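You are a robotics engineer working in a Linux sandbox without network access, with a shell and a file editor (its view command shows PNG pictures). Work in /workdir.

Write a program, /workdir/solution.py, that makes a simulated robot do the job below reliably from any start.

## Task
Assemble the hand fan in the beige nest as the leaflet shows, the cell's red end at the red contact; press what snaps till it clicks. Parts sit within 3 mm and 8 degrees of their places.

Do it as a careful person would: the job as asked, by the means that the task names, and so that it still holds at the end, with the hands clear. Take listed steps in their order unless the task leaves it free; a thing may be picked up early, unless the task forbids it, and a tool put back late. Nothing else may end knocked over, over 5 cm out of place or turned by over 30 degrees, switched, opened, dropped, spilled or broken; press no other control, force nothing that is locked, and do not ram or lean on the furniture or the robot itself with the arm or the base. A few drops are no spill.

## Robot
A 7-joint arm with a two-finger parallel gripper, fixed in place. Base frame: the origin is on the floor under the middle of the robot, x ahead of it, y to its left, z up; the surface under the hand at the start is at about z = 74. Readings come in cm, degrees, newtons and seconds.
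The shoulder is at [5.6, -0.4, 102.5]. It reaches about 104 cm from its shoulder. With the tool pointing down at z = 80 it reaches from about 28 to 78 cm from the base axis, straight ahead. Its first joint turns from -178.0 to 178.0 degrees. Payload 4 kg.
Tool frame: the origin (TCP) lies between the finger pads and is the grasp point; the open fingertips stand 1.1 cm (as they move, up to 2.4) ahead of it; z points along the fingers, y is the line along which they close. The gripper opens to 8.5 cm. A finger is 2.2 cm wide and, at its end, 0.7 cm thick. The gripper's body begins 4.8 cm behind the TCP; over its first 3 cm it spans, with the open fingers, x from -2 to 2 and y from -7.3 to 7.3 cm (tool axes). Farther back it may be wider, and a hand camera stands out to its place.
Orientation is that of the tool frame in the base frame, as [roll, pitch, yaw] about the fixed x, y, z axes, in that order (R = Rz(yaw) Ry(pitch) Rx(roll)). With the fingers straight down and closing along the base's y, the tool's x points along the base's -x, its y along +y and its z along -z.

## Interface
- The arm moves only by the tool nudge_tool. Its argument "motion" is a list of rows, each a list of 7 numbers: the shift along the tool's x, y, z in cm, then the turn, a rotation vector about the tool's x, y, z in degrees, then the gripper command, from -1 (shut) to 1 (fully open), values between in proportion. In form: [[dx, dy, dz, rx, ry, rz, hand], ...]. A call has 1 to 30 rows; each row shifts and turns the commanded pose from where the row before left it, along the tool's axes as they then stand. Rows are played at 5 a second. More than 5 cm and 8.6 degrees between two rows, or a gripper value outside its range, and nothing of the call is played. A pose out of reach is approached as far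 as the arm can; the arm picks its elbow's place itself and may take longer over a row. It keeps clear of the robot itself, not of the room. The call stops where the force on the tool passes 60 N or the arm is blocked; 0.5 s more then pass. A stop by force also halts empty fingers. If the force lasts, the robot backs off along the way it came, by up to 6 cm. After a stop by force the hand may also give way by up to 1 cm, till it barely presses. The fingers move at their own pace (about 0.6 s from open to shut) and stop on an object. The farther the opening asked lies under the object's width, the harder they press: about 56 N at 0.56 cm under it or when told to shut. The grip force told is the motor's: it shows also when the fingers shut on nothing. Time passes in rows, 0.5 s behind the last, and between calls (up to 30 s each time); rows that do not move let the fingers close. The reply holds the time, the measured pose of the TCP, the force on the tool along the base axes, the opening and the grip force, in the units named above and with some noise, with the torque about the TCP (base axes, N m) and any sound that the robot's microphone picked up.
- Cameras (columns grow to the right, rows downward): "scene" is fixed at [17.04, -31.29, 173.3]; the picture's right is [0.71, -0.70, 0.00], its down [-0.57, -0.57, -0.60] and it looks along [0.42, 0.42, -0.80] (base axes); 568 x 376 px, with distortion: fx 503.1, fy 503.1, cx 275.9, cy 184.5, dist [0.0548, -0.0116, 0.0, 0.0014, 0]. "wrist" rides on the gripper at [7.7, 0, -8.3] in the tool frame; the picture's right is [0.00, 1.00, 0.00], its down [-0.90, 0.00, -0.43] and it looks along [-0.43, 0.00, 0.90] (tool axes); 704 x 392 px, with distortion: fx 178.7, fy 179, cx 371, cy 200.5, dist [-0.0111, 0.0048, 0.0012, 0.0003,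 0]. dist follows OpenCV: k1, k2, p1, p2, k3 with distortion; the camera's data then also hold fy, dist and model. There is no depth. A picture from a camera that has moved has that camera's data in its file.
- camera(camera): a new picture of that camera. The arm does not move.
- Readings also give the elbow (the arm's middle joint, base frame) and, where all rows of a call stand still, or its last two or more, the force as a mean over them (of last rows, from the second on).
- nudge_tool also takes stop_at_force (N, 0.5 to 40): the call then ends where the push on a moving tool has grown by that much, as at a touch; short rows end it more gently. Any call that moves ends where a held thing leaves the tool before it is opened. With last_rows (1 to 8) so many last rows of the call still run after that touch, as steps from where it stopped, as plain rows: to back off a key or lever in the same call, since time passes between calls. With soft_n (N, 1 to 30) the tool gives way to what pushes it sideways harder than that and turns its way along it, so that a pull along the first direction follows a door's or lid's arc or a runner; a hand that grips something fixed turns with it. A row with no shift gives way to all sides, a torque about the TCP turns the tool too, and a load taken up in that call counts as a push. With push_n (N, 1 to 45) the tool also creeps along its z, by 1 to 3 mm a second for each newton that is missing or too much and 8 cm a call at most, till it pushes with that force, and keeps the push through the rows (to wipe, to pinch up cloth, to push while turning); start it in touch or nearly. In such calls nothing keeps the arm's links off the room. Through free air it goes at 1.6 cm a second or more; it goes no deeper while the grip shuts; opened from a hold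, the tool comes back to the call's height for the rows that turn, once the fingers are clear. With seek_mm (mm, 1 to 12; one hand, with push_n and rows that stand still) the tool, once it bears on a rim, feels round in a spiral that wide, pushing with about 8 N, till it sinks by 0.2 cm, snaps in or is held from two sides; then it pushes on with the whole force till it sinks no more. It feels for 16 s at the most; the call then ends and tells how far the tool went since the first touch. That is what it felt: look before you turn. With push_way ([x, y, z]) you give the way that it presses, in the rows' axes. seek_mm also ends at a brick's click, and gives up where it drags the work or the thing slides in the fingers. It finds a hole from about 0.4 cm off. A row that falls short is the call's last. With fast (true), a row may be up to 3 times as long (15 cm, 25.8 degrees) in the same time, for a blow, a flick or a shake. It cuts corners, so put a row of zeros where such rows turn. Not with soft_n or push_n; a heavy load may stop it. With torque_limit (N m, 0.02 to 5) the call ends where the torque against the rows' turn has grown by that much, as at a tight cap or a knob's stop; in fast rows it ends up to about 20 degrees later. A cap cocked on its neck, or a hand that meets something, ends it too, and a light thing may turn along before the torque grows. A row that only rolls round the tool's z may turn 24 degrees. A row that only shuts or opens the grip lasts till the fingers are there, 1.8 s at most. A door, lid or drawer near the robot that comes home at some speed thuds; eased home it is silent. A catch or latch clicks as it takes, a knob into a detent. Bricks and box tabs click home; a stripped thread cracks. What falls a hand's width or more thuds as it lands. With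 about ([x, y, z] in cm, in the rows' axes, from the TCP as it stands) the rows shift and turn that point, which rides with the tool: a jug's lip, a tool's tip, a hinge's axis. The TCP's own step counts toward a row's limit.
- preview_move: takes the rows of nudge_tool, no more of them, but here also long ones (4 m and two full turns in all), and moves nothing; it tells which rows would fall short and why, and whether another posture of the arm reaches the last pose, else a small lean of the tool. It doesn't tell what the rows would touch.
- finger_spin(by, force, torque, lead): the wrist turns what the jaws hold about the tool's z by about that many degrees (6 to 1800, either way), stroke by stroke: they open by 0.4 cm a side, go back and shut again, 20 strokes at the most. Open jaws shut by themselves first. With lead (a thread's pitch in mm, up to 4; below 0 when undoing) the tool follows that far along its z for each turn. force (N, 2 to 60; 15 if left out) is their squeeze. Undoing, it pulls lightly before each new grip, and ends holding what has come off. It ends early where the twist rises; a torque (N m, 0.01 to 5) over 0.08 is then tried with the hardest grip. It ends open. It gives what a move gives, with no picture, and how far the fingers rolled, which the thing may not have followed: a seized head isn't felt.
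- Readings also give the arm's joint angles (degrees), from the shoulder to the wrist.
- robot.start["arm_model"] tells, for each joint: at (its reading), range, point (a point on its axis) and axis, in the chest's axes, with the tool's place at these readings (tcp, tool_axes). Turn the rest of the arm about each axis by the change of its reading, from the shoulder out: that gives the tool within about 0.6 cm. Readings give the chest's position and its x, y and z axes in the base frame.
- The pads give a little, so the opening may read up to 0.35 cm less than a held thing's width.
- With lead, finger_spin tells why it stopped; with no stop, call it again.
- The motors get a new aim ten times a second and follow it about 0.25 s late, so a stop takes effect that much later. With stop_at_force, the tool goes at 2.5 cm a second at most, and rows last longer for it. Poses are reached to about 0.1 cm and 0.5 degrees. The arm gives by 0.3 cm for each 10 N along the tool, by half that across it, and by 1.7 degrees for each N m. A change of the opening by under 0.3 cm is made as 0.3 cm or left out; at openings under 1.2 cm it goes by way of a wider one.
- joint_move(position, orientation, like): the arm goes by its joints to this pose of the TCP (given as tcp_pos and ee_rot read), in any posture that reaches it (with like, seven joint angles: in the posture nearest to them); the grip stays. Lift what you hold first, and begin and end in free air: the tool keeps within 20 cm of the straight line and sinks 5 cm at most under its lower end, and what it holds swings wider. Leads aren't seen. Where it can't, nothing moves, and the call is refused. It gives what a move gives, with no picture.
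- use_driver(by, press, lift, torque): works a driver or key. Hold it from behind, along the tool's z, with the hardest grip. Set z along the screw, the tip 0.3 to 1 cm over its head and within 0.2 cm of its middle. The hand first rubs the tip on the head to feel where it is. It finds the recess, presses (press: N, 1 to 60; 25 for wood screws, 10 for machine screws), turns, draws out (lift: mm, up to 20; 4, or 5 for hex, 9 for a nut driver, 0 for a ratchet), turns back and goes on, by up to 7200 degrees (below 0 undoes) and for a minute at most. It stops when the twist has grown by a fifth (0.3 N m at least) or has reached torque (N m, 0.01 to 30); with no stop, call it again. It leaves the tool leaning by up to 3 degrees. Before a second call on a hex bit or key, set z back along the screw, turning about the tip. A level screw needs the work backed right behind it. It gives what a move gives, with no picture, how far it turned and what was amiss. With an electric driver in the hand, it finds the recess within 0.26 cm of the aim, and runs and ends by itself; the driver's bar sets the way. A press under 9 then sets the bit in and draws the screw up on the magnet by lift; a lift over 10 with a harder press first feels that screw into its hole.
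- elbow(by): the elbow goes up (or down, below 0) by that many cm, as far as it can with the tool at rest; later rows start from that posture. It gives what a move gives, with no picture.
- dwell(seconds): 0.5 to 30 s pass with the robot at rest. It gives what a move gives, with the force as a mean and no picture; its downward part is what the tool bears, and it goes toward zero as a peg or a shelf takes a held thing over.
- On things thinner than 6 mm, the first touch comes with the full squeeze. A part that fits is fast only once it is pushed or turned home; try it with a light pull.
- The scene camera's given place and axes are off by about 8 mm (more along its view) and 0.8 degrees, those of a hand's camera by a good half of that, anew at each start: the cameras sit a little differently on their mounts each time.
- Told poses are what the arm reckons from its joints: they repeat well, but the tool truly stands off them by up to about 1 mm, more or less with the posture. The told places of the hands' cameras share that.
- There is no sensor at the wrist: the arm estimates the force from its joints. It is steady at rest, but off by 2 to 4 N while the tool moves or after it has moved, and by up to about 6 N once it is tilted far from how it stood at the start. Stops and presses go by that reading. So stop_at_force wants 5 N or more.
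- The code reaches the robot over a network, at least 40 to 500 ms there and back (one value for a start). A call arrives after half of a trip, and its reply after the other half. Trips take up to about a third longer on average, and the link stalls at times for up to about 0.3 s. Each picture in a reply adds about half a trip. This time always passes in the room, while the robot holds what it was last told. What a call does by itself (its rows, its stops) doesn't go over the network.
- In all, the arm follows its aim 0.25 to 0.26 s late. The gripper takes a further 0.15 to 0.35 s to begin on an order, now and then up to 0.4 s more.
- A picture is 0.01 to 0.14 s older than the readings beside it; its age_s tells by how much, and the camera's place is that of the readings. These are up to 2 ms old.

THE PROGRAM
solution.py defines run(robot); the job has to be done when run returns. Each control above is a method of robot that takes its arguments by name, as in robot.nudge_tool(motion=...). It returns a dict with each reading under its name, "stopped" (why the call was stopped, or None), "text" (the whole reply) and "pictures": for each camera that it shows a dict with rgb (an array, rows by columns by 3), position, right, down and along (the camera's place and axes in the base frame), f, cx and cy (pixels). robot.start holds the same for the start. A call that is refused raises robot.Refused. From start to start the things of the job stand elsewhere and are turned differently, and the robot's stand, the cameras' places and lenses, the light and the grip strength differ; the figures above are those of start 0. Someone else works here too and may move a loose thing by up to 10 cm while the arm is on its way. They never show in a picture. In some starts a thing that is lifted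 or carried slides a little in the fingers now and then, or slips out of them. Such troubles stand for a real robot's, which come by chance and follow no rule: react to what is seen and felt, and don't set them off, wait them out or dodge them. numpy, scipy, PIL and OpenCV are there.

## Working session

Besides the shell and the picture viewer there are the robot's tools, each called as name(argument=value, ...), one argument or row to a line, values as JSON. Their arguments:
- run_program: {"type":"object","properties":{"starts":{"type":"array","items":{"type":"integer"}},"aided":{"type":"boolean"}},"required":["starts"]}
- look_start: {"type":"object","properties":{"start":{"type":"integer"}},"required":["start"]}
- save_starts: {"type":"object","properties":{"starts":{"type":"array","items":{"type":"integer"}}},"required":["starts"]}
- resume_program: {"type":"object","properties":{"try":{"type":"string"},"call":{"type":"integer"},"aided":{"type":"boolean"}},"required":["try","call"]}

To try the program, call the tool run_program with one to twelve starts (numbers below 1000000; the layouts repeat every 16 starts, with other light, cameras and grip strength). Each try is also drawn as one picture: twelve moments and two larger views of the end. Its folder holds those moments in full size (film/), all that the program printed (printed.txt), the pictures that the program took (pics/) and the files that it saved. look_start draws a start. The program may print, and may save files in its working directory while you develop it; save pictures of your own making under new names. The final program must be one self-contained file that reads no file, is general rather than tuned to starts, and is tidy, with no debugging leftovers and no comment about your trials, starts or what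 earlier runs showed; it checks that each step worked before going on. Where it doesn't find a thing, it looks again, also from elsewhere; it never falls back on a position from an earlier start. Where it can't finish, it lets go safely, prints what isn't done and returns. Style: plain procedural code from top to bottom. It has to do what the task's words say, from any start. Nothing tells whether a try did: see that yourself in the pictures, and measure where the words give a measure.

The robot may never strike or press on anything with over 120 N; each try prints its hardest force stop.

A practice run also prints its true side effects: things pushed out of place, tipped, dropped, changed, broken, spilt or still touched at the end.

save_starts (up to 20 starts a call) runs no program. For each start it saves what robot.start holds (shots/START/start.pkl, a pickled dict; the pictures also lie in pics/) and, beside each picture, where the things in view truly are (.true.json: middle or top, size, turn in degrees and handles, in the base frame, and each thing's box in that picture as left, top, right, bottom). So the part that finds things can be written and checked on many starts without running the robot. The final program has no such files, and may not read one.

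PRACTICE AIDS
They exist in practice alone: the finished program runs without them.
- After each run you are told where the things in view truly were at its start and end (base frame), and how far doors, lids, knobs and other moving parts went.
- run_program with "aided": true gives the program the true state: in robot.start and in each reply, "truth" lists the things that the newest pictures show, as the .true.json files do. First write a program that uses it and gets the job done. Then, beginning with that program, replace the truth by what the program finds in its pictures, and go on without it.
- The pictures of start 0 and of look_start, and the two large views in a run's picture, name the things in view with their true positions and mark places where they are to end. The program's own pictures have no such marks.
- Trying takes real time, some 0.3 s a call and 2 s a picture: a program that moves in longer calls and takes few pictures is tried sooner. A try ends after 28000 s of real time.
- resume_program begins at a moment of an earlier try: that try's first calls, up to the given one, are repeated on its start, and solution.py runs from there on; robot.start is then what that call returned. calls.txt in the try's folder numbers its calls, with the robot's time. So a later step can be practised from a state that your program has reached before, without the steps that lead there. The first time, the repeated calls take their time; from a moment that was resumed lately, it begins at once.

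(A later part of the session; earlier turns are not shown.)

View /workdir/pics/sheet.png

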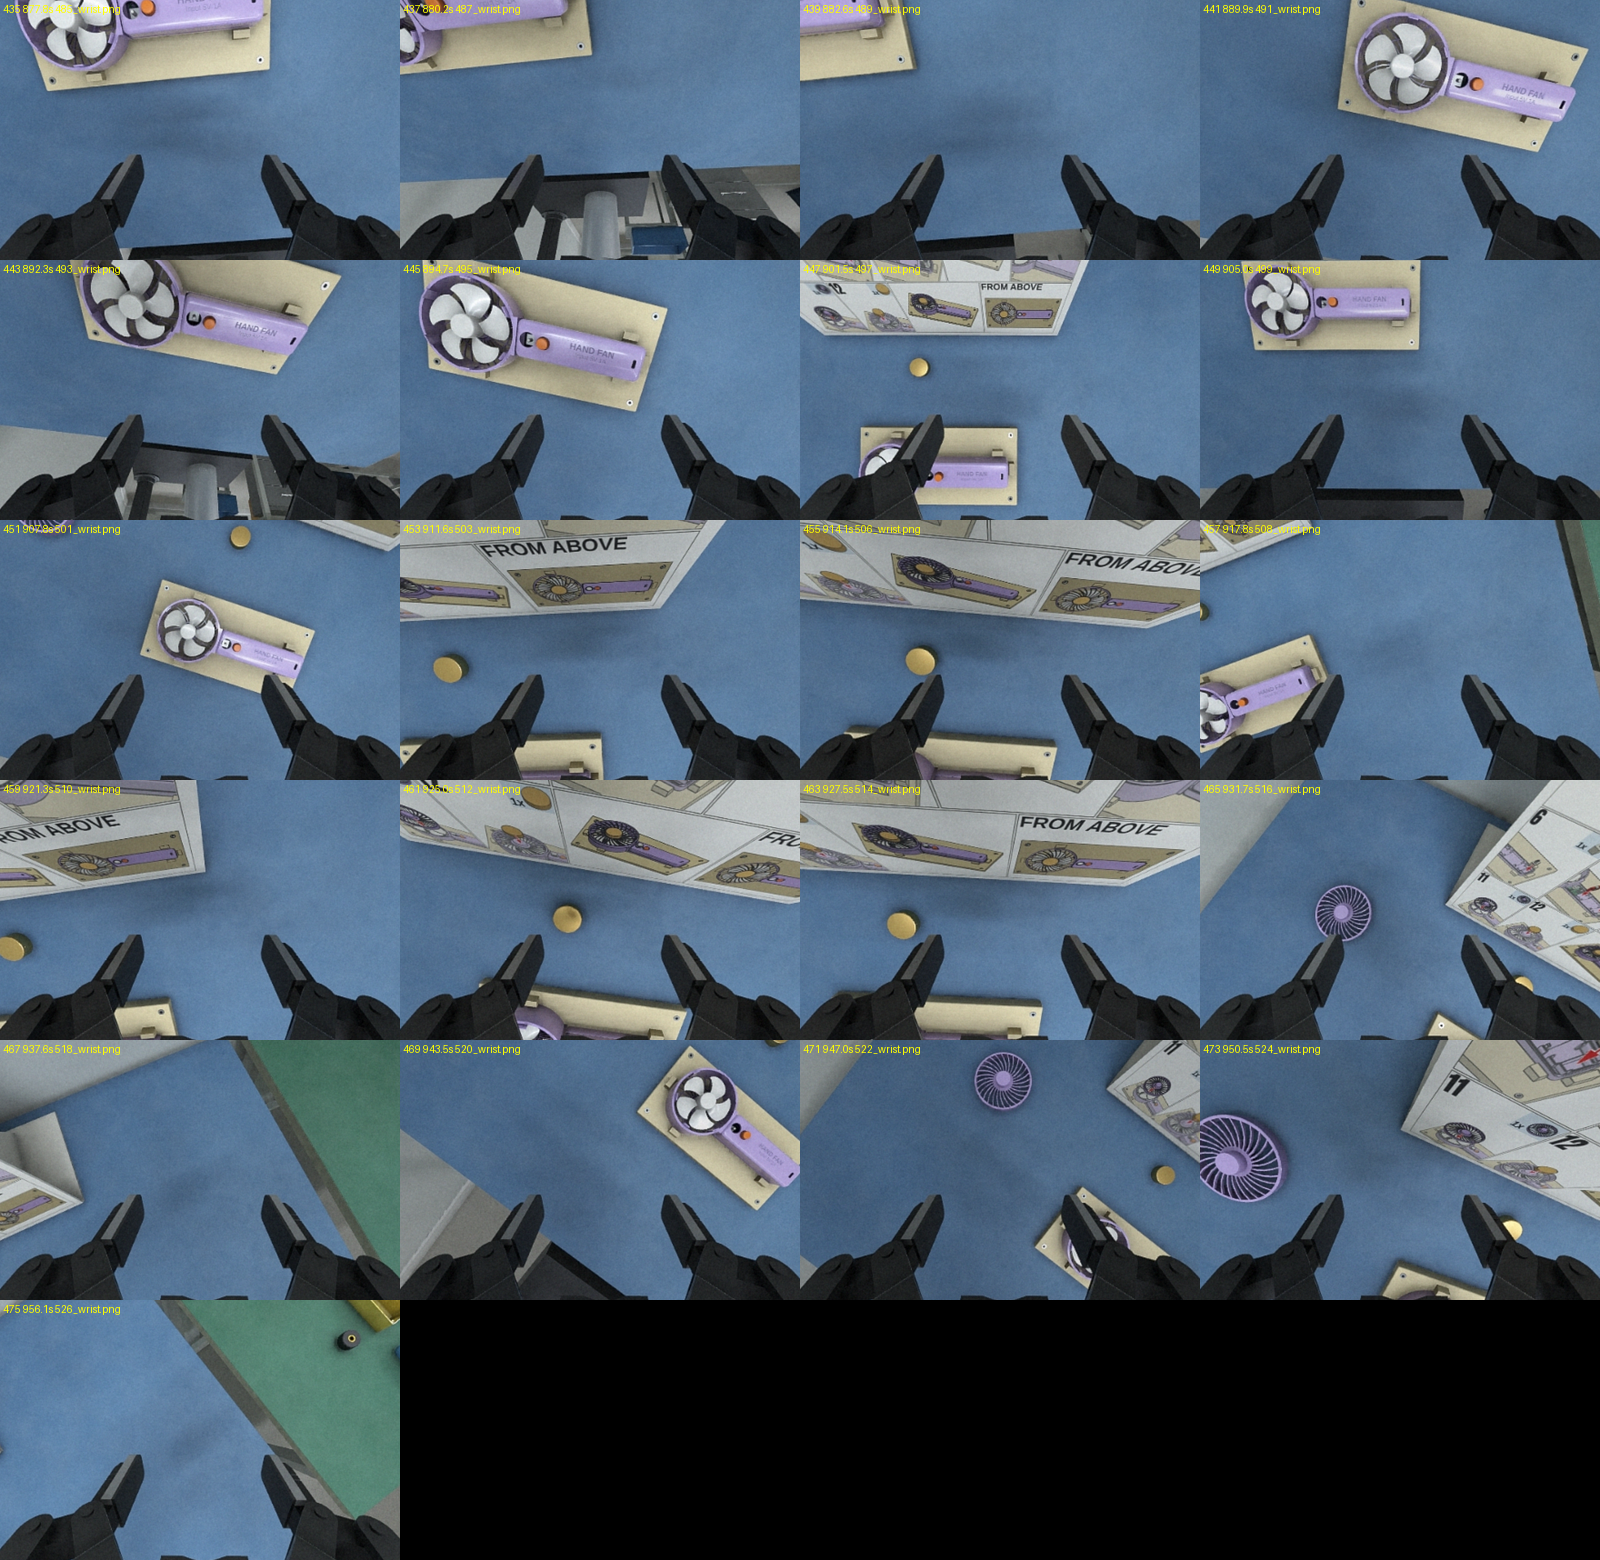

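```bash
cd /workdir && cat src/f_plan.py
```

```text
# ---------------------------------------------------------------- planning

def box_points(low, high, spacing):
    counts = np.ceil(np.subtract(high, low) / spacing).astype(int) + 1
    axes = [np.linspace(*axis) for axis in zip(low, high, counts)]
    return np.stack(np.meshgrid(*axes), axis=-1).reshape(-1, 3)


def hand_points(opening):
    """Points all over the fingertips, and over the rest of the hand with its camera and wrist."""
    half, tip = opening / 2, tip_length(opening)
    pad = np.vstack([box_points((-1.1, half, tip - 1.6), (1.1, half + 0.7, tip), (0.4, 0.18, 0.4)),
                     box_points((-0.7, half + 1.2, tip - 1.6), (0.7, half + 1.2, tip - 0.5), 0.4)])
    finger = np.vstack([box_points((-1.1, half, tip - 3.7), (1.1, half + 1.3, tip - 1.9), 0.8),
                        box_points((-1.4, half, -7.5), (1.4, half + 3.1, tip - 3.9), 1.2),
                        box_points((-2, 0, -9.5), (2, max(6, half + 3.1), -5.5), 1.5)])
    wrist = [(*point, z) for z in range(-8, -36, -3) for point in ring(4 if z > -12 else 5, 12)]
    camera = box_points((4, -3, -11), (9.7, 3, -7.6), 1.5)
    return np.vstack([pad, pad * (1, -1, 1)]), np.vstack([finger, finger * (1, -1, 1), wrist, camera])


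def obstacles(but=None, closely=False):
    """The bodies to keep clear of; what has been fitted counts as a whole, or closely, wall by wall."""
    fixed = now["screens"] + surroundings()["solids"] if closely else now["fixtures"] + now["built"]
    return fixed + [thing["bulk"] for name, thing in now["things"].items() if name != but]


def clearance(tool, opening, bodies):
    """The room between the hand and the things around it; the fingertips need less of it than the rest."""
    tips, rest = (apply(tool, points) for points in hand_points(opening))
    room = rest[:, 2].min() - TABLE - 0.4
    for planes in bodies:
        if distance(planes, tool[:3, 3]) < 30:
            room = min(room, distance(planes, tips).min(), distance(planes, rest).min() - 0.4)
    return room


def reachable(tool):
    """Whether the arm takes this pose with room to spare in its joints."""
    wrist = tool[:3, 3] - 31 * tool[:3, 2] - SHOULDER
    if not 30 < norm(wrist) < 71.3 or norm(wrist[:2]) < 20:
        return False
    sag = np.arccos((31.43 ** 2 + norm(wrist) ** 2 - 42.08 ** 2) / (2 * 31.43 * norm(wrist)))
    slope = np.arcsin(wrist[2] / norm(wrist)) - sag
    forearm = np.cos(slope) * direction(heading(wrist)) + np.sin(slope) * UP
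    twist = wrap(yaw_and_lean(tool)[0] - bearing(tool[:3, 3]))
    return forearm @ tool[:3, 2] > np.cos(np.radians(108)) and abs(twist) < 150


def raised(tool, height):
    return pose(height * UP) @ tool


def top_of_all(start, end, breadth):
    """The height of the tallest thing near the way between two points, the leaflet and the wall apart."""
    points = np.linspace(start, end, 30)
    return max([TABLE + 2.3] + [planes[-1, 3] for planes in obstacles()[len(now["screens"]):] if distance(planes[:-1], points).min() < breadth])


def lowest(tool):
    """The height of the lowest point of the hand and of what it holds."""
    points = list(hand_points(now["width"]))
    if now["held"]:
        points.append(apply(now["held"]["pose"], PARTS[now["held"]["name"]]["shape"]["edges"][:, :3]))
    return apply(tool, np.vstack(points))[:, 2].min()


def wrist_flipped():
    """Whether the wrist has come back from a steep lean bent the other way, which leaves it little room to turn."""
    joints = now["reply"]["joint angles"]
    return joints[5] < 0 and abs(wrap(joints[4])) > 60 and now["tool"][2, 2] < -0.85


def contorted():
    """Whether the empty arm is in a posture that it should leave: the wrist flipped, or the shoulder facing backwards."""
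    joints = now["reply"]["joint angles"]
    return not now["held"] and (wrist_flipped() or (joints[1] < 0 and abs(joints[2]) > 90))


def unwind():
    """Take the arm to its plain posture. The wrist flips back only with an empty hand that is about in line with the forearm."""
    ahead, side = np.clip(bearing(now["tool"][:3, 3]), -20, 20), np.sign(now["reply"]["joint angles"][6])
    high = hand(np.r_[(SHOULDER + 54 * direction(ahead))[:2], TABLE + 26], ahead - 50 * side, 36 * direction(ahead)[:2])
    eased = raised(now["tool"], 4) @ flat(0, 0, 0, 25 * side * (abs(now["reply"]["joint angles"][6]) > 160))
    back = min(0, now["leaflet"][0, 3] - 14 - eased[0, 3]) if "leaflet" in now else 0
    move(eased, pose((back, 0, 8)) @ eased, high)
    raise_elbow()
    log("!! unwind", now["reply"]["joint angles"], now["tool"][:3, 3])
    if now["tool"][2, 3] > TABLE + 20 and not now["held"]:
        try:
            note(now["robot"].joint_move(position=high[:3, 3].tolist(), like=[float(ahead), 10, 0, 115, 0, 20, float(-50 * side)],
                                         orientation=Rotation.from_matrix(high[:3, :3]).as_euler("xyz", degrees=True).tolist()))
        except now["robot"].Refused as refusal:
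            print("The wrist could not be unwound:", refusal)
    move(hand(high[:3, 3], ahead))
    log("!! unwound", now["reply"]["joint angles"])


def travel(target, again=False):
    """Go to a pose: up, across above everything on the way and round the leaflet, and down."""
    start = now["tool"]
    ends = [start, target]
    if norm(start[:2, 3] - target[:2, 3]) > 12:
        limit = now["leaflet"][0, 3] - 12 if "leaflet" in now else 100
        ends[1:1] = [pose((limit - end[0, 3], 0, 0)) @ end for end in ends if end[0, 3] > limit]
    held = now["held"]
    breadth = 4 + (norm(apply(held["pose"], PARTS[held["name"]]["shape"]["edges"][:, :3])).max() if held else 3)
    level = max(top_of_all(a[:3, 3], b[:3, 3], breadth) for a, b in zip(ends, ends[1:])) + 1.2
    way = [raised(end, max(0, level - lowest(end))) for end in ends]
    arrived = move(*way, target)
    if (contorted() or not arrived) and not now["reply"]["stopped"] and not again:
        unwind()
        return travel(target, again=True)
    if arrived and lowest(target) > TABLE + 2.5:
        raise_elbow()
    return arrived


def likeness_to_misses(tool):
    """How much a grasp is like those that have failed."""
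    return sum(1 / (1 + (norm(turn_of(inverse(old) @ tool)) / 20) ** 2 + norm(old[:3, 3] - tool[:3, 3]) ** 2) for old in now["missed"])


def grasp_pose(frame, grip, yaw, pitch=0.0, roll=0.0, slide=0.0):
    """The tool's pose for a grip. Pitched, it takes the part with the lower corner of its pads."""
    _, x, width, height = grip
    ahead = direction(yaw)
    tool = hand((0, 0, 0), yaw, (pitch * ahead + roll * np.cross(UP, ahead))[:2])
    tip = tip_length(width)
    corners = apply(tool, [(a, b * (width / 2 + 0.7), tip) for a in (-1.1, 1.1) for b in (-1, 1)])
    corner = np.clip(abs(pitch) / 40, 0, 1)
    touch = apply(tool, (-0.8 * corner * np.sign(pitch), 0, tip - 0.3))
    point = apply(frame, (x, 0, 0)) + slide * ahead - touch
    point[2] = frame[2, 3] + max(0.2 + 0.05 * bool(roll), height - 0.2 * corner - (width + 0.7) * np.sin(np.radians(abs(roll)))) - corners[:, 2].min()
    return pose(point) @ tool


def grips_of(name, rest):
    """The grips for a part as it lies, and whether it is round where they take it."""
    if standing(rest):
        return PARTS[name]["grips"], PARTS[name]["period"] in (0, 72)
    return [(0, 0, 2 * rest[2, 3], 0.2), (90, 0, 2 * norm(rest[:2, 3]), 0.2)], False


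def bites(name, thing, tool, width, slide):
    """Whether enough of a part comes between the pads; of a lying rod only what is level with its axis counts."""
    rest = thing["rest"]
    if standing(rest):
        return abs(slide) < 0.9 + 0.3 * np.ptp(apply(inverse(tool) @ thing["place"], PARTS[name]["shape"]["edges"][:, :3])[:, 0])
    half = rest[2, 3] + norm(rest[:2, 3]) - width / 2 - 0.15
    x, _, z = apply(inverse(tool), thing["middle"] + np.outer(np.linspace(-half, half, 9), direction(yaw_and_lean(tool)[0]))).T
    return np.minimum(1.1 - np.abs(x), tip_length(width) - z).max() > 0.12


def plan_grasp(name, thing):
    """The best free way to take a part. It is "final" if the part can be fitted from that grip."""
    frame = thing["place"] @ inverse(thing["rest"])
    grips, is_round = grips_of(name, thing["rest"])
    ahead, choices = bearing(frame[:3, 3]), []
    for number, grip in enumerate(grips):
        for yaw in (ahead + np.arange(-135, 136, 15) if is_round else heading(frame[:3, 0]) + grip[0] + np.array([0, 180])):
            for pitch in (0, 8, -8, 15, -15, 22, -22, 30, 37, 44, 51, 57):
                for roll in (0, 6, -6, 12, -12):
                    for slide in (0, 0.5, -0.5, 0.9, -0.9, 1.2, -1.2, 1.45, -1.45):
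                        final = not (number or pitch or roll) and abs(slide) < 0.6 and standing(thing["rest"])
                        cost = 30 * (not final) + abs(pitch) + 4 * abs(roll) + 40 * abs(slide) + 0.1 * abs(wrap(yaw - ahead))
                        choices.append((cost, final, grip, yaw, pitch, roll, slide))
    bodies, best = obstacles(but=name), None
    for cost, final, grip, yaw, pitch, roll, slide in sorted(choices, key=lambda choice: choice[0]):
        if best and cost > best["cost"]:
            break
        tool = grasp_pose(frame, grip, yaw, pitch, roll, slide)
        if bites(name, thing, tool, grip[2], slide) and reachable(tool) and reachable(raised(tool, 7)):
            for gap in (1.2, 0.6, 0.4):
                room = clearance(tool, grip[2] + gap, bodies)
                total = cost + 10 * (gap < 1) + 10 * (gap < 0.5) + 300 * max(0, 0.3 - room) + 25 * likeness_to_misses(tool)
                if not best or total < best["cost"]:
                    best = {"cost": total, "tool": tool, "width": grip[2], "opening": grip[2] + gap, "final": final, "room": room}
                if room > 0.3:
                    break
    return best


def pinches(points, floors):
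    """The ways that the pads can close along y on a part's outline, both given in the tool's axes.

    floors are up directions in which the fingertips have to stay above the part's lowest point.
    Gives the cost, the place of the TCP and the width for each.
    """
    x, y, z = points.T
    for side in x.mean() + np.arange(-4, 4.1, 0.4):
        near, inner = np.abs(x - side) < 1.35, np.abs(x - side) < 0.85
        deepest = min((up @ (side + edge, 0, 0) - (points @ up).min() - 0.15 - 1.5 * abs(up[1])) / -up[2] for up in floors for edge in (-1.1, 1.1))
        for front in deepest - np.arange(0, 1.7, 0.2):
            between = y[near & (z < front + 0.25)]
            if not len(between) or not 0.6 < np.ptp(between) < 6.5 or abs(between.min() + between.max()) > 0.15:
                continue
            width = np.ptp(between)
            faces = [points[inner & (z < front - 0.1) & (sign * y > width / 2 - 0.1)] for sign in (-1, 1)]
            if all(len(face) > 2 for face in faces):
                depth = min(front - face[:, 2].min() for face in faces)
                spread = min(norm(np.ptp(face, axis=0)) for face in faces)
                cost = width + 4 * abs(side - x.mean()) + 60 * max(0, 0.45 - depth) + 15 * max(0, 0.9 - depth) + 30 * max(0, 1.2 - spread)
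                yield cost, (side, 0, front - tip_length(width)), width


def plan_rescue(name, place):
    """The best way to take a part that lies askew, and how to set it down: in its plain way, or as near to that
    as one move goes. A slim part that would topple from there is laid on its side, for a second move."""
    part, choices = PARTS[name], []
    wanted = 0 if standing(part["rests"][-1][0]) else 90
    downs = [hand((0, 0, 0), 0, (lean, 0)) for lean in sorted(range(-38, 61, 2), key=abs)]
    edges = part["shape"]["edges"][:, :3]
    for spin in range(0, 360, 15 if part["period"] < 180 else 90):
        topples = heading((edges[:, 2].max() / 2, np.abs(edges @ direction(spin)).max()))
        for angle in range(0, 360, 10):
            grip = flat(0, 0, 0, spin) @ pose(turn=(0, angle, 0))
            axes = (place @ grip)[:3, :3]
            if abs(axes[2, 1]) > 0.6 or axes[2, 2] > -0.46 or axes[2, 0] < -0.65:
                continue
            tilts = np.degrees(np.arccos(np.clip([down[2, :3] @ grip[2, :3] for down in downs], -1, 1)))
            on_its_side = wanted or topples < min(40, 2 * tilts.min())
            index = np.argmin(np.round(np.abs(tilts - 90) if on_its_side else tilts))
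            down, left = downs[index], abs(tilts[index] - wanted)
            points = apply(inverse(grip), outline_of(part["shape"], -100 * grip[:3, 2])[:, :3])
            rest = down @ inverse(grip)
            rest = pose(-apply(down, points).min(axis=0) * UP - apply(down, points).mean(axis=0) * (1, 1, 0)) @ rest
            cost = 1.5 * left + 20 * (left > 5) + 15 * (2 + axes[2, 2] + down[2, 2]) + 30 * abs(axes[2, 1])
            choices += [(cost + more, place @ grip @ pose(point), width, rest, left) for more, point, width in pinches(points, (axes[2], down[2, :3]))]
    bodies, best = obstacles(but=name, closely=True), None
    for cost, tool, width, rest, left in sorted(choices, key=lambda choice: choice[0]):
        if best and cost > best["cost"]:
            break
        cost += 40 * likeness_to_misses(tool)
        if (not best or cost < best["cost"]) and reachable(tool) and reachable(raised(tool, 6)) and clearance(tool, width, bodies) > 0:
            for gap in (1.2, 0.7, 0.45):
                room = clearance(tool, width + gap, bodies)
                total = cost + 25 * (1.2 - gap) + 100 * max(0, 0.3 - room)
                if room > 0.03 and (not best or total < best["cost"]):
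                    best = {"cost": total, "tool": tool, "width": width, "opening": width + gap, "rest": rest, "left": left, "room": room}
    return best


def plan_drag(name, place):
    """Where the shut fingertips can bear on a hemmed-in part, and the shift that takes it farthest from the walls round it."""
    points = apply(place, PARTS[name]["shape"]["edges"][:, :3])
    tops, bottom = points[points[:, 2] > points[:, 2].max() - 0.2], points[:, 2].min()
    top = tops.mean(axis=0) if norm(tops - tops.mean(axis=0)).min() < 2 else tops[norm(tops - points.mean(axis=0)).argmin()]
    sides = points[points[:, 2] > bottom + 0.3]
    bodies = obstacles(but=name, closely=True)
    walls = [planes for planes in bodies if planes[planes[:, 2] > 0.99, 3].min(initial=300) > bottom + 0.4]
    shifts = []
    for angle in range(0, 360, 15):
        for length in (1, 2, 3):
            room = min(distance(planes, sides + length * direction(angle)).min() for planes in walls)
            if room < -0.15:
                break
            shifts.append((room, length * direction(angle)))
    tools = [hand((0, 0, 0), bearing(top) + turn, lean * direction(bearing(top))[:2])
             for lean in (0, 15, 30) for turn in sorted(range(-90, 91, 15), key=abs)]
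    for _, shift in sorted(shifts, key=lambda entry: -entry[0])[:4]:
        for tool in tools:
            tool = pose(top + 0.3 * unit(shift) - apply(tool, (0, 0, tip_length(0)))) @ tool
            if reachable(tool) and min(clearance(end, 0, bodies) for end in (tool, pose(shift) @ tool)) > 0.05:
                return tool, shift
    return None
```

```bash
cd /workdir && cat src/ee_fallen.py; sed -n '/^PARTS/,$p' src/b_parts.py; grep -n "def part" -A22 src/b_parts.py
```

```text
# ---------------------------------------------------------------- finding a part that has fallen

def size_of(shape):
    return norm(np.ptp(shape["edges"][:, :3], axis=0))


def surroundings():
    """The nest and what has been fitted, as one model."""
    return joined([(NEST["shape"], now["nest"])] + [(PARTS[name]["shape"], now["housing"] @ place) for name, place in now["fitted"].items()])


def without_the_known(picture):
    """Blank out the leaflet, the wall, the floor, the other loose parts and the bare plate of the nest."""
    shape, eye = picture["clear"].shape, picture["pose"][:3, 3]
    v, u = np.indices(shape).reshape(2, -1)
    rays = np.c_[(u - picture["cx"]) / picture["f"], (v - picture["cy"]) / picture["fy"], np.ones(len(u))] @ picture["pose"][:3, :3].T
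    points = eye + rays * (TABLE + 0.1 - eye[2]) / np.minimum(rays[:, 2:], -0.05)
    picture["clear"].flat[hidden(now["screens"], eye, points) | (distance(now["table"], points) > -0.5)] = 0
    maps, logs = colour_maps(picture), np.log(picture["image"] + 12)
    plate = hidden(joined([(NEST_PLATE, now["nest"])])["solids"], eye, points).reshape(shape)
    bare = plate & (picture["clear"] > 0) & (maps[list(COLOURS).index("beige")] > 128)
    if bare.sum() > 200:
        tints = logs[..., ::2] - logs[..., 1:2]
        maps[:, plate & (norm(tints - np.median(tints[bare], axis=0)) < 0.045)] = 0
    others = np.zeros(shape, np.uint8)
    for name, thing in now["things"].items():
        pixels = project(picture, apply(thing["place"], PARTS[name]["shape"]["edges"][:, :3]))
        if pixels.min() > -999 and name != "housing":
            cv2.fillConvexPoly(others, cv2.convexHull(np.round(pixels).astype(np.int32)), 1)
    maps[:, cv2.dilate(others, np.ones((5, 5), np.uint8)) > 0] //= 3
    return picture


def attitudes(part):
    """The ways that a fallen part may be turned: a small one can lie on any side, a large one only leans."""
    size = size_of(part["shape"])
    step = np.clip(110 / size, 8, 30) if size > 5 else 30
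    tilts = [np.zeros(3)] + [count * step * axis for count in range(-5, 7) for axis in np.eye(3)[:2] if count and (size < 5 or abs(count) < 4)]
    return [flat(0, 0, 0, yaw) @ pose(turn=tilt) for tilt in tilts for yaw in np.arange(0, part["period"] or 90, 0.7 * step)]


def guesses_in_space(part, pictures, point, span):
    """Poses near a point at which the pictures agree on the part's colours; the likeliest first."""
    shape, size = part["shape"], size_of(part["shape"])
    step = 0.2 if size < 5 else 0.35
    low, reach = np.r_[point[:2] - span - size, TABLE], np.r_[2 * (span + size), 2 * (span + size), 7.5]
    counts = (reach / step).astype(int)
    grid = low + step * np.moveaxis(np.indices(counts), 0, 3)
    own = np.unique(shape["spots"][:, 6].astype(int))
    values, seen = zip(*(agreement(picture, grid, own[:, None, None, None]) for picture in pictures))
    volume = np.zeros((len(COLOURS), *counts), np.float32)
    volume[own] = (np.sum(np.array(values) * np.array(seen)[:, None], axis=0) / np.maximum(np.sum(seen, axis=0), min(2, len(pictures)))) ** 2
    volume[0] = 1 - volume.max(axis=0)
    taken = [thing["bulk"] for thing in now["things"].values()] + now["screens"] + surroundings()["solids"]
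    anchors = {}
    for colour in own:
        cells = np.argwhere(volume[colour] > 0.3)
        cells = cells[norm(low[:2] + step * cells[:, :2] - point[:2]) < span + size / 2]
        for planes in taken:
            cells = cells[distance(planes, low + step * cells) > 0.1]
        anchors[colour] = cells[np.argsort(-volume[colour][tuple(cells.T)])[:6000]]
    found = []
    for attitude in attitudes(part):
        places, normals, colours = spots_of(shape, attitude)
        heights = apply(attitude, shape["edges"][:, :3])[:, 2]
        places[colours == 0, 2] = heights.mean()
        covered = hidden(shape["solids"], 99 * attitude[2, :3], apply(inverse(attitude), places + 0.05 * normals))
        shown = (normals[:, 2] > 0.45) & ~(covered & (colours > 0))
        places, colours = places[shown], colours[shown]
        if colours[0] and len(anchors[colours[0]]):
            cells = np.clip(anchors[colours[0]][:, None] + np.round((places - places[0]) / step).astype(int), 0, counts - 1)
            scores = likeness(volume[colours, cells[..., 0], cells[..., 1], cells[..., 2]], True, colours)
            foot = step * cells[:, 0, 2] - places[0, 2] + heights.min()
            scores *= np.where(np.minimum(np.abs(foot), np.abs(foot - PLATE)) < 0.1 + step, 1, 0.7 * (foot > 0))
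            for _ in range(2):
                best = cells[scores.argmax(), 0]
                found.append((scores.max(), pose(low + step * best - places[0]) @ attitude))
                scores[norm(cells[:, 0] - best) * step < 1.5] = 0
    return [place for _, place in sorted(found, key=lambda guess: -guess[0])]


def rating(shape, place, pictures, solids):
    """How well a pose agrees with the edges and colours in all pictures, and how many edges speak for it.

    A pose on the nest counts for less, since much there looks like a small part."""
    hits, values, colours = [], [], []
    placed = joined([(shape, place)])
    spots = placed["spots"]
    for picture in pictures:
        eye = picture["pose"][:3, 3]
        offsets, strengths = find_edges(picture, *visible_edges(shape, place, picture, [(solids, UPRIGHT)])[1:], 1.2)
        hits.extend((np.abs(offsets) < 0.8) & (strengths > 6))
        shown = spots[(np.sum(spots[:, 3:6] * unit(eye - spots[:, :3]), axis=1) > 0.3) & (spots[:, 5] > 0.3)]
        shown = shown[~hidden(placed["solids"], eye, shown[:, :3] + 0.05 * shown[:, 3:6])]
        value, seen = agreement(picture, shown[:, :3], shown[:, 6].astype(int))
        values.extend(value[seen])
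        colours.extend(shown[seen, 6])
    if len(hits) < 20 or not values:
        return 0, 0
    own = np.array([np.mean(np.array(values)[np.array(colours) == colour]) for colour in set(colours)])
    tint = np.prod(0.1 + 0.9 * own) ** (0.5 / len(own)) * min(1, 0.4 + 1.5 * own.min())
    points = apply(place, shape["edges"][:, :3])
    centre, plate = points.mean(axis=0), bulk(NEST_PLATE, now["nest"])
    sunk = max(TABLE - points[:, 2].min(), -distance(plate, points).min())
    buried = min(distance(planes, centre) for planes in solids) < -0.3 or distance(now["screens"][-1], centre) < 1
    gap = min([points[:, 2].min() - TABLE] + [distance(planes, points[::3]).min() for planes in solids])
    quality = np.mean(hits) * tint * np.clip(1.6 - 3 * sunk, 0, 1) * np.clip(1.5 - gap, 0.6, 1) * (not buried)
    doubt = 0.85 if distance(plate[:-1], centre) < 0 else 1
    return quality * doubt, quality * doubt ** 2.5 * sum(hits) ** 0.3


def varied(places, centre, quota):
    """The poses in their order, but only so many for any one spot."""
    kept, middles = [], np.zeros((0, 3))
    for place in places:
        if np.sum(norm(middles - apply(place, centre)) < 2.5) < quota:
            kept.append(place)
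            middles = np.vstack([middles, apply(place, centre)])
    return kept


def search(name, pictures, point, span):
    """The likeliest poses of a part that may lie anyhow near a point."""
    shape, solids = PARTS[name]["shape"], surroundings()["solids"]
    centre = shape["edges"][:, :3].mean(axis=0)
    places = guesses_in_space(PARTS[name], pictures, point, span)
    for quota, count, reaches, others in ((70, 180, (5, 3), []), (10, 24, (4, 3, 2, 1.5, 1.2), [(solids, UPRIGHT)])):
        places = [fit(shape, place, pictures, (0.5, 0.5, 0.5, 15, 15, 15), reaches, others, pose(apply(place, centre)))[0]
                  for place in varied(places, centre, quota)[:count]]
        places.sort(key=lambda place: -rating(shape, place, pictures, solids)[1])
    return varied(places, centre, 1)


def polished(shape, place, pictures, solids):
    """The best of the fits that start from tilts round a found pose."""
    for tilt in (10, 5):
        middle = pose(apply(place, shape["edges"][:, :3].mean(axis=0)))
        starts = [middle @ pose(turn=tilt * direction(angle)) @ inverse(middle) @ place for angle in range(0, 360, 45)]
        places = [fit(shape, start, pictures, (0.5, 0.5, 0.5, 5, 5, 5), (6, 4, 3, 2, 1.2), [(solids, UPRIGHT)], middle)[0] for start in starts]
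        place = max([place] + places, key=lambda one: rating(shape, one, pictures, solids)[1])
    return place


def levelled(name, place):
    """The nearest pose in which a part lies plainly on the table."""
    rest = PARTS[name]["rests"][-1][0]
    level = flat(0, 0, TABLE, heading(place[:3, 0 if standing(rest) else 2])) @ rest
    return pose((middle_of(name, place) - middle_of(name, level)) * (1, 1, 0)) @ level


def credibility(name, place):
    """How far a finding is to be believed: more in the open, where nothing else can be taken for the part;
    less on the nest if the part has not been carried yet, or in the room that something else takes up."""
    if clear_of_all(name, place, 1):
        return 1.25
    middle = middle_of(name, place)
    astray = not now["carried"] and distance(bulk(NEST_PLATE, now["nest"])[:-1], middle) < 0
    inside = min(distance(planes, middle) for planes in surroundings()["solids"]) < 0.17
    return 0.4 if astray or (inside and size_of(PARTS[name]["shape"]) < 7 and not seated(name, place)) else 1


def settled(name, place, pictures):
    """How sure a found pose is, the pose, and the way the part rests if it lies plainly on the table."""
    shape, rest, solids = PARTS[name]["shape"], PARTS[name]["rests"][-1][0], surroundings()["solids"]
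    place = polished(shape, place, pictures, solids)
    level = fit(shape, levelled(name, place), pictures, (0.3, 0.3, 0, 0, 0, 5), (3, 2, 1.5, 1.2), [(solids, UPRIGHT)])[0]
    (quality, score), (level_quality, level_score) = (rating(shape, one, pictures, solids) for one in (place, level))
    if name == "cell":
        place = max((place @ pose(0.9 * UP, (roll, 0, 0)) @ pose(-0.9 * UP) for roll in range(-90, 91, 2)), key=lambda one: one[2, 2])
    tilt = abs(np.diff(np.degrees(np.arccos(np.clip((level[2, 2], place[2, 2]), -1, 1))))[0])
    apart = norm(middle_of(name, place) - middle_of(name, level))
    if (tilt < 20 and level_score > (0.72 if clear_of_all(name, level, 0.3) else 0.9) * score) or (tilt < 4 and apart < 0.2):
        return credibility(name, level) * max(quality, level_quality), level, rest
    return credibility(name, place) * quality, place, None


PARTS = {  # in the leaflet's order
    "housing": part(housing_model(), 360, (0, 0, 0), [(0, 6.3, 4.0, 0.25)], 1.4),
    "motor": part(motor_model(), 0, (0, 0, 0.21), [(0, 0, 2.4, 0.85)], 0.7, (0, 1.45, 1.3), True),
    "rotor": part(rotor_model(), 72, (0, 0, 1.71), [(0, 0, 2.4, 1.18)], 1.0, (0, 1.72, 0), True),
    "board": part(board_model(), 360, (7.14, 0, 0.72), [(0, 0, 1.2, 0.55), (90, 0, 2.8, 0.35)], 0.8, (0, 0.98, 0.85), hold_off=0.3),
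    "port": part(port_model(), 180, (17.95, 0, 0.32), [(0, 0, 1.62, 0.9), (90, 0, 1.02, 0.5)], 1.3, (0, 2.08, 0), hold_off=0.45),
    "black contact": part(contact_model("black"), 180, (16.78, 0, 0.31), CONTACT_GRIPS, 1.0, (-0.6, 1.9, 0), hold_off=0.25),
    "red contact": part(contact_model("red"), 180, (9.4, 0, 0.31), CONTACT_GRIPS, 1.0, (0.6, 1.9, 0), hold_off=0.25),
    "cell": part(cell_model(), 360, (13.09, 0, 0.41), [(0, 0, 1.8, 0.7)], 1.9, (0, 1.78, 0), hold_off=0.3),
    "cover": part(cover_model(), 360, (12.02, 0, 1.0), [(0, 0.6, 4.0, 0.6)], 1.6, (0.6, 1.7, 0), True),
    "key": part(knob_model("orange", 0.59, 1.55, 0.03), 0, (7.99, 0, 1.7), [(0, 0, 1.2, 1.1)], 1.1, (0, 1.58, 0), True, [(lying(0.59, 0.78), 180)]),
    "knob": part(knob_model("white", 0.7, 1.92, 0.05), 0, (6.29, 0, 1.7), [(0, 0, 1.4, 1.25)], 1.6, (0, 1.97, 0), True, [(lying(0.7, 0.96), 180)]),
    "grille": part(grille_model(), 0, (0, 0, 2.6), [(0, 0, 2.6, 1.52)], 0.5, (0, 2.14, 0), True),
    "cap": part(cap_model(), 0, (0, 0, 3.81), [(0, 0, 3.3, 0.4)], 1.0, (0, 1.13, 0), True),
}


164:def part(shape, period, seat, grips, drop, press=None, snaps=False, rests=(), hold_off=0.0):
165-    """period: the turn after which it looks the same, 0 if it is round. seat: its place in the housing.
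166-    grips: (turn of the hand, x of the grip, width, height of the fingertips); the first is the one to fit it with.
167-    drop: how far above its seat it is clear of everything. press: (x, height, opening) for the fingertips to
168-    press it home. rests: other ways that it can lie. hold_off: how far above its seat the fingers must let it go."""
169-    return {"shape": shape, "period": period, "seat": pose(seat), "grips": grips, "drop": drop, "press": press,
170-            "snaps": snaps, "rests": [(UPRIGHT, period), *rests], "hold off": hold_off}
171-
172-
173-CONTACT_GRIPS = [(0, 0, 2.4, 1.25), (90, 0, 0.71, 0.7)]
174-
175-PARTS = {  # in the leaflet's order
176-    "housing": part(housing_model(), 360, (0, 0, 0), [(0, 6.3, 4.0, 0.25)], 1.4),
177-    "motor": part(motor_model(), 0, (0, 0, 0.21), [(0, 0, 2.4, 0.85)], 0.7, (0, 1.45, 1.3), True),
178-    "rotor": part(rotor_model(), 72, (0, 0, 1.71), [(0, 0, 2.4, 1.18)], 1.0, (0, 1.72, 0), True),
179-    "board": part(board_model(), 360, (7.14, 0, 0.72), [(0, 0, 1.2, 0.55), (90, 0, 2.8, 0.35)], 0.8, (0, 0.98, 0.85), hold_off=0.3),
180-    "port": part(port_model(), 180, (17.95, 0, 0.32), [(0, 0, 1.62, 0.9), (90, 0, 1.02, 0.5)], 1.3, (0, 2.08, 0), hold_off=0.45),
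181-    "black contact": part(contact_model("black"), 180, (16.78, 0, 0.31), CONTACT_GRIPS, 1.0, (-0.6, 1.9, 0), hold_off=0.25),
182-    "red contact": part(contact_model("red"), 180, (9.4, 0, 0.31), CONTACT_GRIPS, 1.0, (0.6, 1.9, 0), hold_off=0.25),
183-    "cell": part(cell_model(), 360, (13.09, 0, 0.41), [(0, 0, 1.8, 0.7)], 1.9, (0, 1.78, 0), hold_off=0.3),
184-    "cover": part(cover_model(), 360, (12.02, 0, 1.0), [(0, 0.6, 4.0, 0.6)], 1.6, (0.6, 1.7, 0), True),
185-    "key": part(knob_model("orange", 0.59, 1.55, 0.03), 0, (7.99, 0, 1.7), [(0, 0, 1.2, 1.1)], 1.1, (0, 1.58, 0), True, [(lying(0.59, 0.78), 180)]),
186-    "knob": part(knob_model("white", 0.7, 1.92, 0.05), 0, (6.29, 0, 1.7), [(0, 0, 1.4, 1.25)], 1.6, (0, 1.97, 0), True, [(lying(0.7, 0.96), 180)]),
```

```bash
cd /workdir && cat dev/hooks.py; cat dev/ev.py; cat dev/w.py; cat mk.sh; cat dev/drop.py; cat dev/final.py
```

```text
# ---- dev hooks
import pickle as _pk, time as _time, glob as _glob
np.set_printoptions(precision=3, suppress=True, linewidth=170, legacy="1.25")
_dev = {"n": 0, "truth": {}, "calls": 0}
TN = {"housing": "fan housing", "board": "circuit board", "cell": "battery cell", "port": "charging port", "motor": "fan motor", "rotor": "small rotor", "grille": "front grille", "cap": "centre cap", "cover": "long cover", "knob": "speed knob", "key": "power key", "red contact": "red contact", "black contact": "black contact"}
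_snap = snap
class _Spy:
    def __init__(s, r): s.r = r; s.start = r.start; s.Refused = r.Refused; s.keep(r.start)
    def keep(s, o):
        for t in o.get("truth") or []: _dev["truth"][t["name"]] = {**t, "call": _dev["calls"]}
        if "wrist" in (o.get("pictures") or {}): _dev["rgb"] = o["pictures"]["wrist"]["rgb"]
    def __getattr__(s, k):
        def f(**kw):
            o = getattr(s.r, k)(**kw); _dev["calls"] += 1; s.keep(o)
            if k != "camera":
                with open("replies.txt", "a") as h: h.write(f"#{_dev['calls']} {k} { {a: (b if a != 'motion' else len(b)) for a, b in kw.items()} }\n{o['text']}\n")
                odd = [l for l in o["text"].split("\n") if l.startswith("heard")]
                if o.get("stopped") and "as much as was asked" not in o["stopped"]: odd.append(o["stopped"][:150])
                if odd: log("      !!", *odd)
            return o
        return f
def _state(): return {k: v for k, v in now.items() if k not in ("robot", "reply")}
class _Enough(Exception): pass
def snap():
    if _dev["n"] > _dev.get("limit", 1e9): raise _Enough()
    p = _snap(); _dev["n"] += 1; p["n"] = _dev["n"]
    q = {k: v for k, v in p.items() if k not in ("image", "clear")}; q["rgb"] = _dev["rgb"]; q["truth"] = dict(_dev["truth"])
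    q["now"] = _state(); q["call"] = _dev["calls"]
    _pk.dump(q, open(f"p{_dev['n']:03d}.pkl", "wb"))
    return p
def log(*a):
    with open("log.txt", "a") as h: print(f"[c{_dev['calls']} p{_dev['n']}]", *[round(float(x), 2) if isinstance(x, (float, np.floating)) else x for x in a], file=h)
def truth(name, rel):
    t = _dev["truth"].get(TN[name])
    if not t: return ""
    c = apply(inverse(now["housing"] @ PARTS[name]["seat"]), t["centre"])[:2].round(2) if rel else t["centre"][:2]
    return f"TRUE {c} foot {t['foot_top_z'][0] - (rel and (now['housing'] @ PARTS[name]['seat'])[2, 3] + .03):.1f} yaw {t['yaw']} tilt {t['tilt']}" + (" (old)" if t["call"] != _dev["calls"] else "")
def state(tag):
    r = now["reply"]; h = now.get("held")
    p = (inverse(now["housing"] @ (PARTS[h["name"]]["seat"] if h else np.eye(4))) @ now["tool"] @ (h["pose"] if h else pose((0, 0, tip_length(now["width"])))))[:3, 3]
    log("   ", tag, p.round(2), "F", r["contact_force"], "w", r["gripper_width"], "stop" if r["stopped"] else "")
def checkpoint(name):
    log("=====", name); _pk.dump((_state(), _dev["calls"], _dev["n"]), open(f"ck_{name.split()[0]}.pkl", "wb"))
def restore(robot, run, name):
    st, _dev["calls"], _dev["n"] = _pk.load(open(_glob.glob(f"/workdir/runs/{run}*/ck_{name.split()[0]}.pkl")[0], "rb"))
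    now.clear(); now.update(st); now["robot"] = _Spy(robot); play([])
_wake = wake
def wake(robot):
    if RESUME: now["robot"] = _Spy(robot)
    else: _wake(_Spy(robot))
RESUME = None
_install, _survey = install, survey
def install(name):
    if name not in now["loose"]: return True
    checkpoint(name); return _install(name)
def survey():
    if RESUME: restore(now["robot"].r, *RESUME); return True
    return _survey()

def describe(name, p):
    if p is None: return ""
    t = _dev["truth"].get(TN[name]); m = middle_of(name, p)
    return f"at {apply(inverse(now['housing']), m).round(1)} tilt {np.degrees(np.arccos(np.clip(p[2, 2], -1, 1))):.0f}" + (f" TRUE d {norm(m - t['centre']):.1f} tilt {t['tilt']}" + (" (old)" if t["call"] != _dev["calls"] else "") if t else "")

_install2 = install
def install(name):
    _dev["limit"] = _dev["n"] + LIMIT
    try:
        if _install2(name): return True
    except _Enough: pass
    _dev["limit"] = 1e9
    log("FAILED", name); print("FAILED", name)
    if not SKIP or name == "housing": return False
    if now["held"]: lay(name, now["held"]["rest"])
    now["things"].pop(name, None); now["loose"].remove(name); return True
SKIP = False
LIMIT = 220
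"""events per part over batches"""
import sys,glob,re,collections
C=collections.defaultdict(collections.Counter); n=0
for b in sys.argv[1:]:
  for d in [x[:-8] for x in sorted(glob.glob(f'/workdir/runs/{b}_*/log.txt'))]:
    n+=1; part=None; last=''
    for l in open(d+'/log.txt'):
        t=l.split('] ',1)[1].strip()
        if t.startswith('====='): part=t[6:]; C[part]['runs']+=1
        elif t.startswith('touch'): C[part]['inserts']+=1
        elif t.startswith('!! nudged'): C[part]['nudged']+=1
        elif 'held thing left' in t: C[part]['slips']+=1
        elif t.startswith('pressed'):
            v=t.split(); C[part]['press']+=1
            if float(v[2])<-0.25: C[part]['press low']+=1
            elif float(v[2])>0.2: C[part]['press high']+=1
        elif t.startswith('gripped') and float(t.split()[2])<5: C[part]['empty grip']+=1
        elif t.startswith('rescue'): C[part]['rescue']+=1
        elif t.startswith('!! drag'): C[part]['drag']+=1
        elif t.startswith('look for'): C[part]['scan']+=1
        elif t.startswith('FAILED'): C[part]['FAILED']+=1
K=['runs','inserts','nudged','press','press low','press high','slips','empty grip','rescue','drag','scan','FAILED']
print(n,'runs',*K,sep=' | ')
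for p,c in C.items(): print(f'{str(p):14}',*[f'{c[k]:6}' for k in K])
"""offline helpers on top of src"""
import sys,os,glob,pickle,time; sys.path.insert(0,'/workdir/dev')
from u import save,grid,NAMES
for _f in sorted(glob.glob('/workdir/src/*.py')): exec(compile(open(_f).read(),_f,'exec'))
np.set_printoptions(precision=3,suppress=True,linewidth=170)
def lp(run,n,state=True):
    q=pickle.load(open(glob.glob(f'/workdir/runs/{run}/p{n:03d}.pkl')[0],'rb'))
    if state: now.clear(); now.update(q['now'])
    q['image']=cv2.GaussianBlur(q['rgb'].astype(np.float32),(0,0),0.6)
    return place_picture(q)
def masked(p):
    im=p['rgb'].copy(); c=cv2.findContours(p['clear'],cv2.RETR_LIST,1)[0]; cv2.drawContours(im,c,-1,(0,255,0),1); return im
def survey_set(s):
    x=pickle.load(open('/workdir/dev/cals.pkl','rb'))[s]; P=[lp(f'01?_start{s}',n) for n in range(1,13)]
    now['correction']=pose(x[:3],x[3:6]); return [place_picture(p) for p in P],flat(x[6],x[7],74,x[8]),P[-1]['truth']
def crop(p,c=(371,215),w=150,k=3):
    im=p['rgb'][max(0,c[1]-w*2//3):c[1]+w*2//3,c[0]-w:c[0]+w]; im=cv2.resize(im,None,fx=k,fy=k,interpolation=cv2.INTER_CUBIC); cv2.putText(im,f"p{p['n']} c{p['call']}",(5,20),0,.6,(255,255,0),2); return im
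def sheet(run,ns,cols=4,**k): save('t',grid([crop(lp(run,n),**k) for n in ns],cols))
def show(pic,shape,place,size=400,others=(),box=None,text=''):
    pts,px,nm=visible_edges(shape,place,pic,others)
    if len(px)==0: return np.zeros((size,size,3),np.uint8)
    lo,hi=px.min(0),px.max(0); c=(lo+hi)/2; w=(hi-lo).max()*1.2+10
    if box is not None: c=project(pic,apply(place,box[0])); w=box[1]
    k=size/w; M=np.array([[k,0,size/2-k*c[0]],[0,k,size/2-k*c[1]]])
    im=cv2.warpAffine(np.ascontiguousarray(pic['rgb']),M,(size,size),flags=cv2.INTER_CUBIC); im=(255*(im/255)**.75).astype(np.uint8)
    off,st=find_edges(pic,px,nm,1.2)
    for p,o,s in zip(px,off,st):
        q=M@[*p,1]; cv2.circle(im,(int(round(q[0]*16)),int(round(q[1]*16))),18,(0,255,0) if abs(o)<0.8 and s>6 else (255,0,0),-1,cv2.LINE_AA,4)
    cv2.putText(im,f"p{pic.get('n')} {text}",(4,16),0,.5,(255,255,0),1); return im
#!/bin/bash
# mk.sh [dev files...]: build solution.py
cd /workdir; cat src/*.py "$@" > solution.py; python3 -m py_compile solution.py

# ---- dev: let parts go on purpose
import random as _rnd
_play = play
_dev["armed"] = None
def play(way, rest=1, **options):
    if _dev["armed"] is not None and now["held"] and len(way) > 5 and not options and norm(way[-1][:2, 3] - now["nest"][:2, 3]) < 13 and norm(way[0][:2, 3] - way[-1][:2, 3]) > 6:
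        d = norm(np.array([w[:2, 3] for w in way]) - way[-1][:2, 3]); k = int(np.argmin(np.abs(d - _dev["armed"])))
        k = max(2, k - 2); name = now["held"]["name"]; _dev["armed"] = None
        g = now["opening"] / 4.25 - 1; steps = [inverse(a) @ b for a, b in zip(way, way[1:])][:k + 4]
        rows = [[*map(float, s[:3, 3]), *map(float, turn_of(s)), float(g + 0.4 * (i >= k))] for i, s in enumerate(steps)]
        now["held"] = None; now["opening"] += 1.7
        for i in range(0, len(rows), 30): note(now["robot"].nudge_tool(motion=rows[i:i + 30]))
        now["last seen"][name] = now["tool"][:3, 3] + 2 * now["tool"][:3, 2]
        log("DROPPED", name); now["reply"] = {**now["reply"], "stopped": "dropped"}; return now["reply"]
    return _play(way, rest, **options)

_install3 = install
def install(name):
    _rnd.seed(name + str(now["robot"].start["tcp_pos"]))
    _dev["armed"] = _rnd.uniform(0, 15) if _rnd.random() < 0.7 else None
    return _install3(name)
"""build the clean solution.py"""
import glob,re,py_compile
text=''.join(open(f).read() for f in sorted(glob.glob('/workdir/src/*.py')))
text=''.join(l for l in text.splitlines(True) if not re.match(r'\s*(log|state)\(',l))
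text=re.sub(r'\n+(# -{20,} [^\n]*)\n',r'\n\n\n\1\n',text).rstrip()+'\n'
assert not re.search(r'\b(truth|describe|state)\(|[^.]\blog\(',text)
open('/workdir/solution.py','w').write(text); py_compile.compile('/workdir/solution.py',doraise=True); print(len(text.splitlines()),'lines')
```

```bash
cd /workdir && ls runs | tr '\n' ' ' | cut -c1-3500; echo; grep -h "left the tool" runs/04[1-3]*/replies.txt | cut -c1-260 | head -8
```

```text
002_start1 003_start1 004_start1 005_start1 006_start1 007_start6 007_start7 008_start7 009_start0 009_start10 010_start16 010_start17 010_start18 010_start19 010_start20 010_start21 010_start22 010_start23 011_start24 011_start25 011_start26 011_start27 011_start28 011_start29 011_start30 011_start31 012_start22 013_start22 014_start22 015_start16 015_start17 015_start18 015_start19 016_start16 016_start17 016_start18 016_start19 017_start16 017_start17 017_start19 017_start20 017_start21 017_start22 018_start20 018_start23 018_start24 019_start22 019_start25 019_start26 019_start27 020_start32 020_start36 020_start38 020_start39 020_start40 020_start41 021_start42 021_start43 021_start44 021_start45 021_start46 021_start47 021_start48 021_start50 022_start33 022_start34 022_start35 022_start42 022_start43 022_start49 022_start51 022_start53 023_start33 023_start54 023_start55 023_start56 023_start57 023_start58 024_start33 024_start54 024_start56 024_start57 024_start59 024_start60 025_start61 025_start62 025_start63 025_start64 025_start65 025_start66 025_start67 025_start68 026_start56 026_start57 026_start59 026_start69 026_start70 026_start71 027_start56 028_start56 029_start59 030_start59 031_start59 032_start59 033_start59 034_start72 034_start73 034_start74 034_start75 034_start76 034_start77 034_start78 034_start79 034_start80 034_start81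 034_start82 034_start83 035_start79 035_start84 035_start85 035_start86 035_start87 035_start88 035_start89 035_start90 035_start91 035_start92 035_start93 035_start94 036_start35 036_start42 036_start82 036_start83 036_start85 036_start86 036_start88 036_start90 037_start100 037_start101 037_start102 037_start84 037_start85 037_start88 037_start90 037_start95 037_start96 037_start97 037_start98 037_start99 040_start201 040_start211 040_start220 040_start225 040_start230 040_start232 040_start234 040_start235 040_start236 040_start237 040_start238 040_start98 041_start103 041_start104 041_start105 041_start106 041_start107 041_start108 041_start109 041_start110 041_start111 041_start112 041_start236 041_start237 042_start104 042_start112 042_start113 042_start114 042_start115 042_start116 042_start117 042_start118 042_start119 042_start120 042_start122 042_start128 043_start121 043_start123 043_start124 043_start125 043_start126 043_start127 043_start129 043_start130 043_start131 043_start132 043_start133 043_start134 044_start135 044_start136 044_start137 044_start138 044_start139 044_start140 044_start141 044_start142 044_start143 044_start144 044_start145 044_start146 

stopped in row 15: the held thing left the tool; the commanded pose is now the measured one
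stopped in row 5: the held thing left the tool; the commanded pose is now the measured one
stopped in row 5: the held thing left the tool; the commanded pose is now the measured one
stopped in row 9: the held thing left the tool; the commanded pose is now the measured one
stopped in row 19: the held thing left the tool; the commanded pose is now the measured one
stopped in row 8: the held thing left the tool; the commanded pose is now the measured one
stopped in row 9: the held thing left the tool; the commanded pose is now the measured one
stopped in row 16: the held thing left the tool; the commanded pose is now the measured one
```

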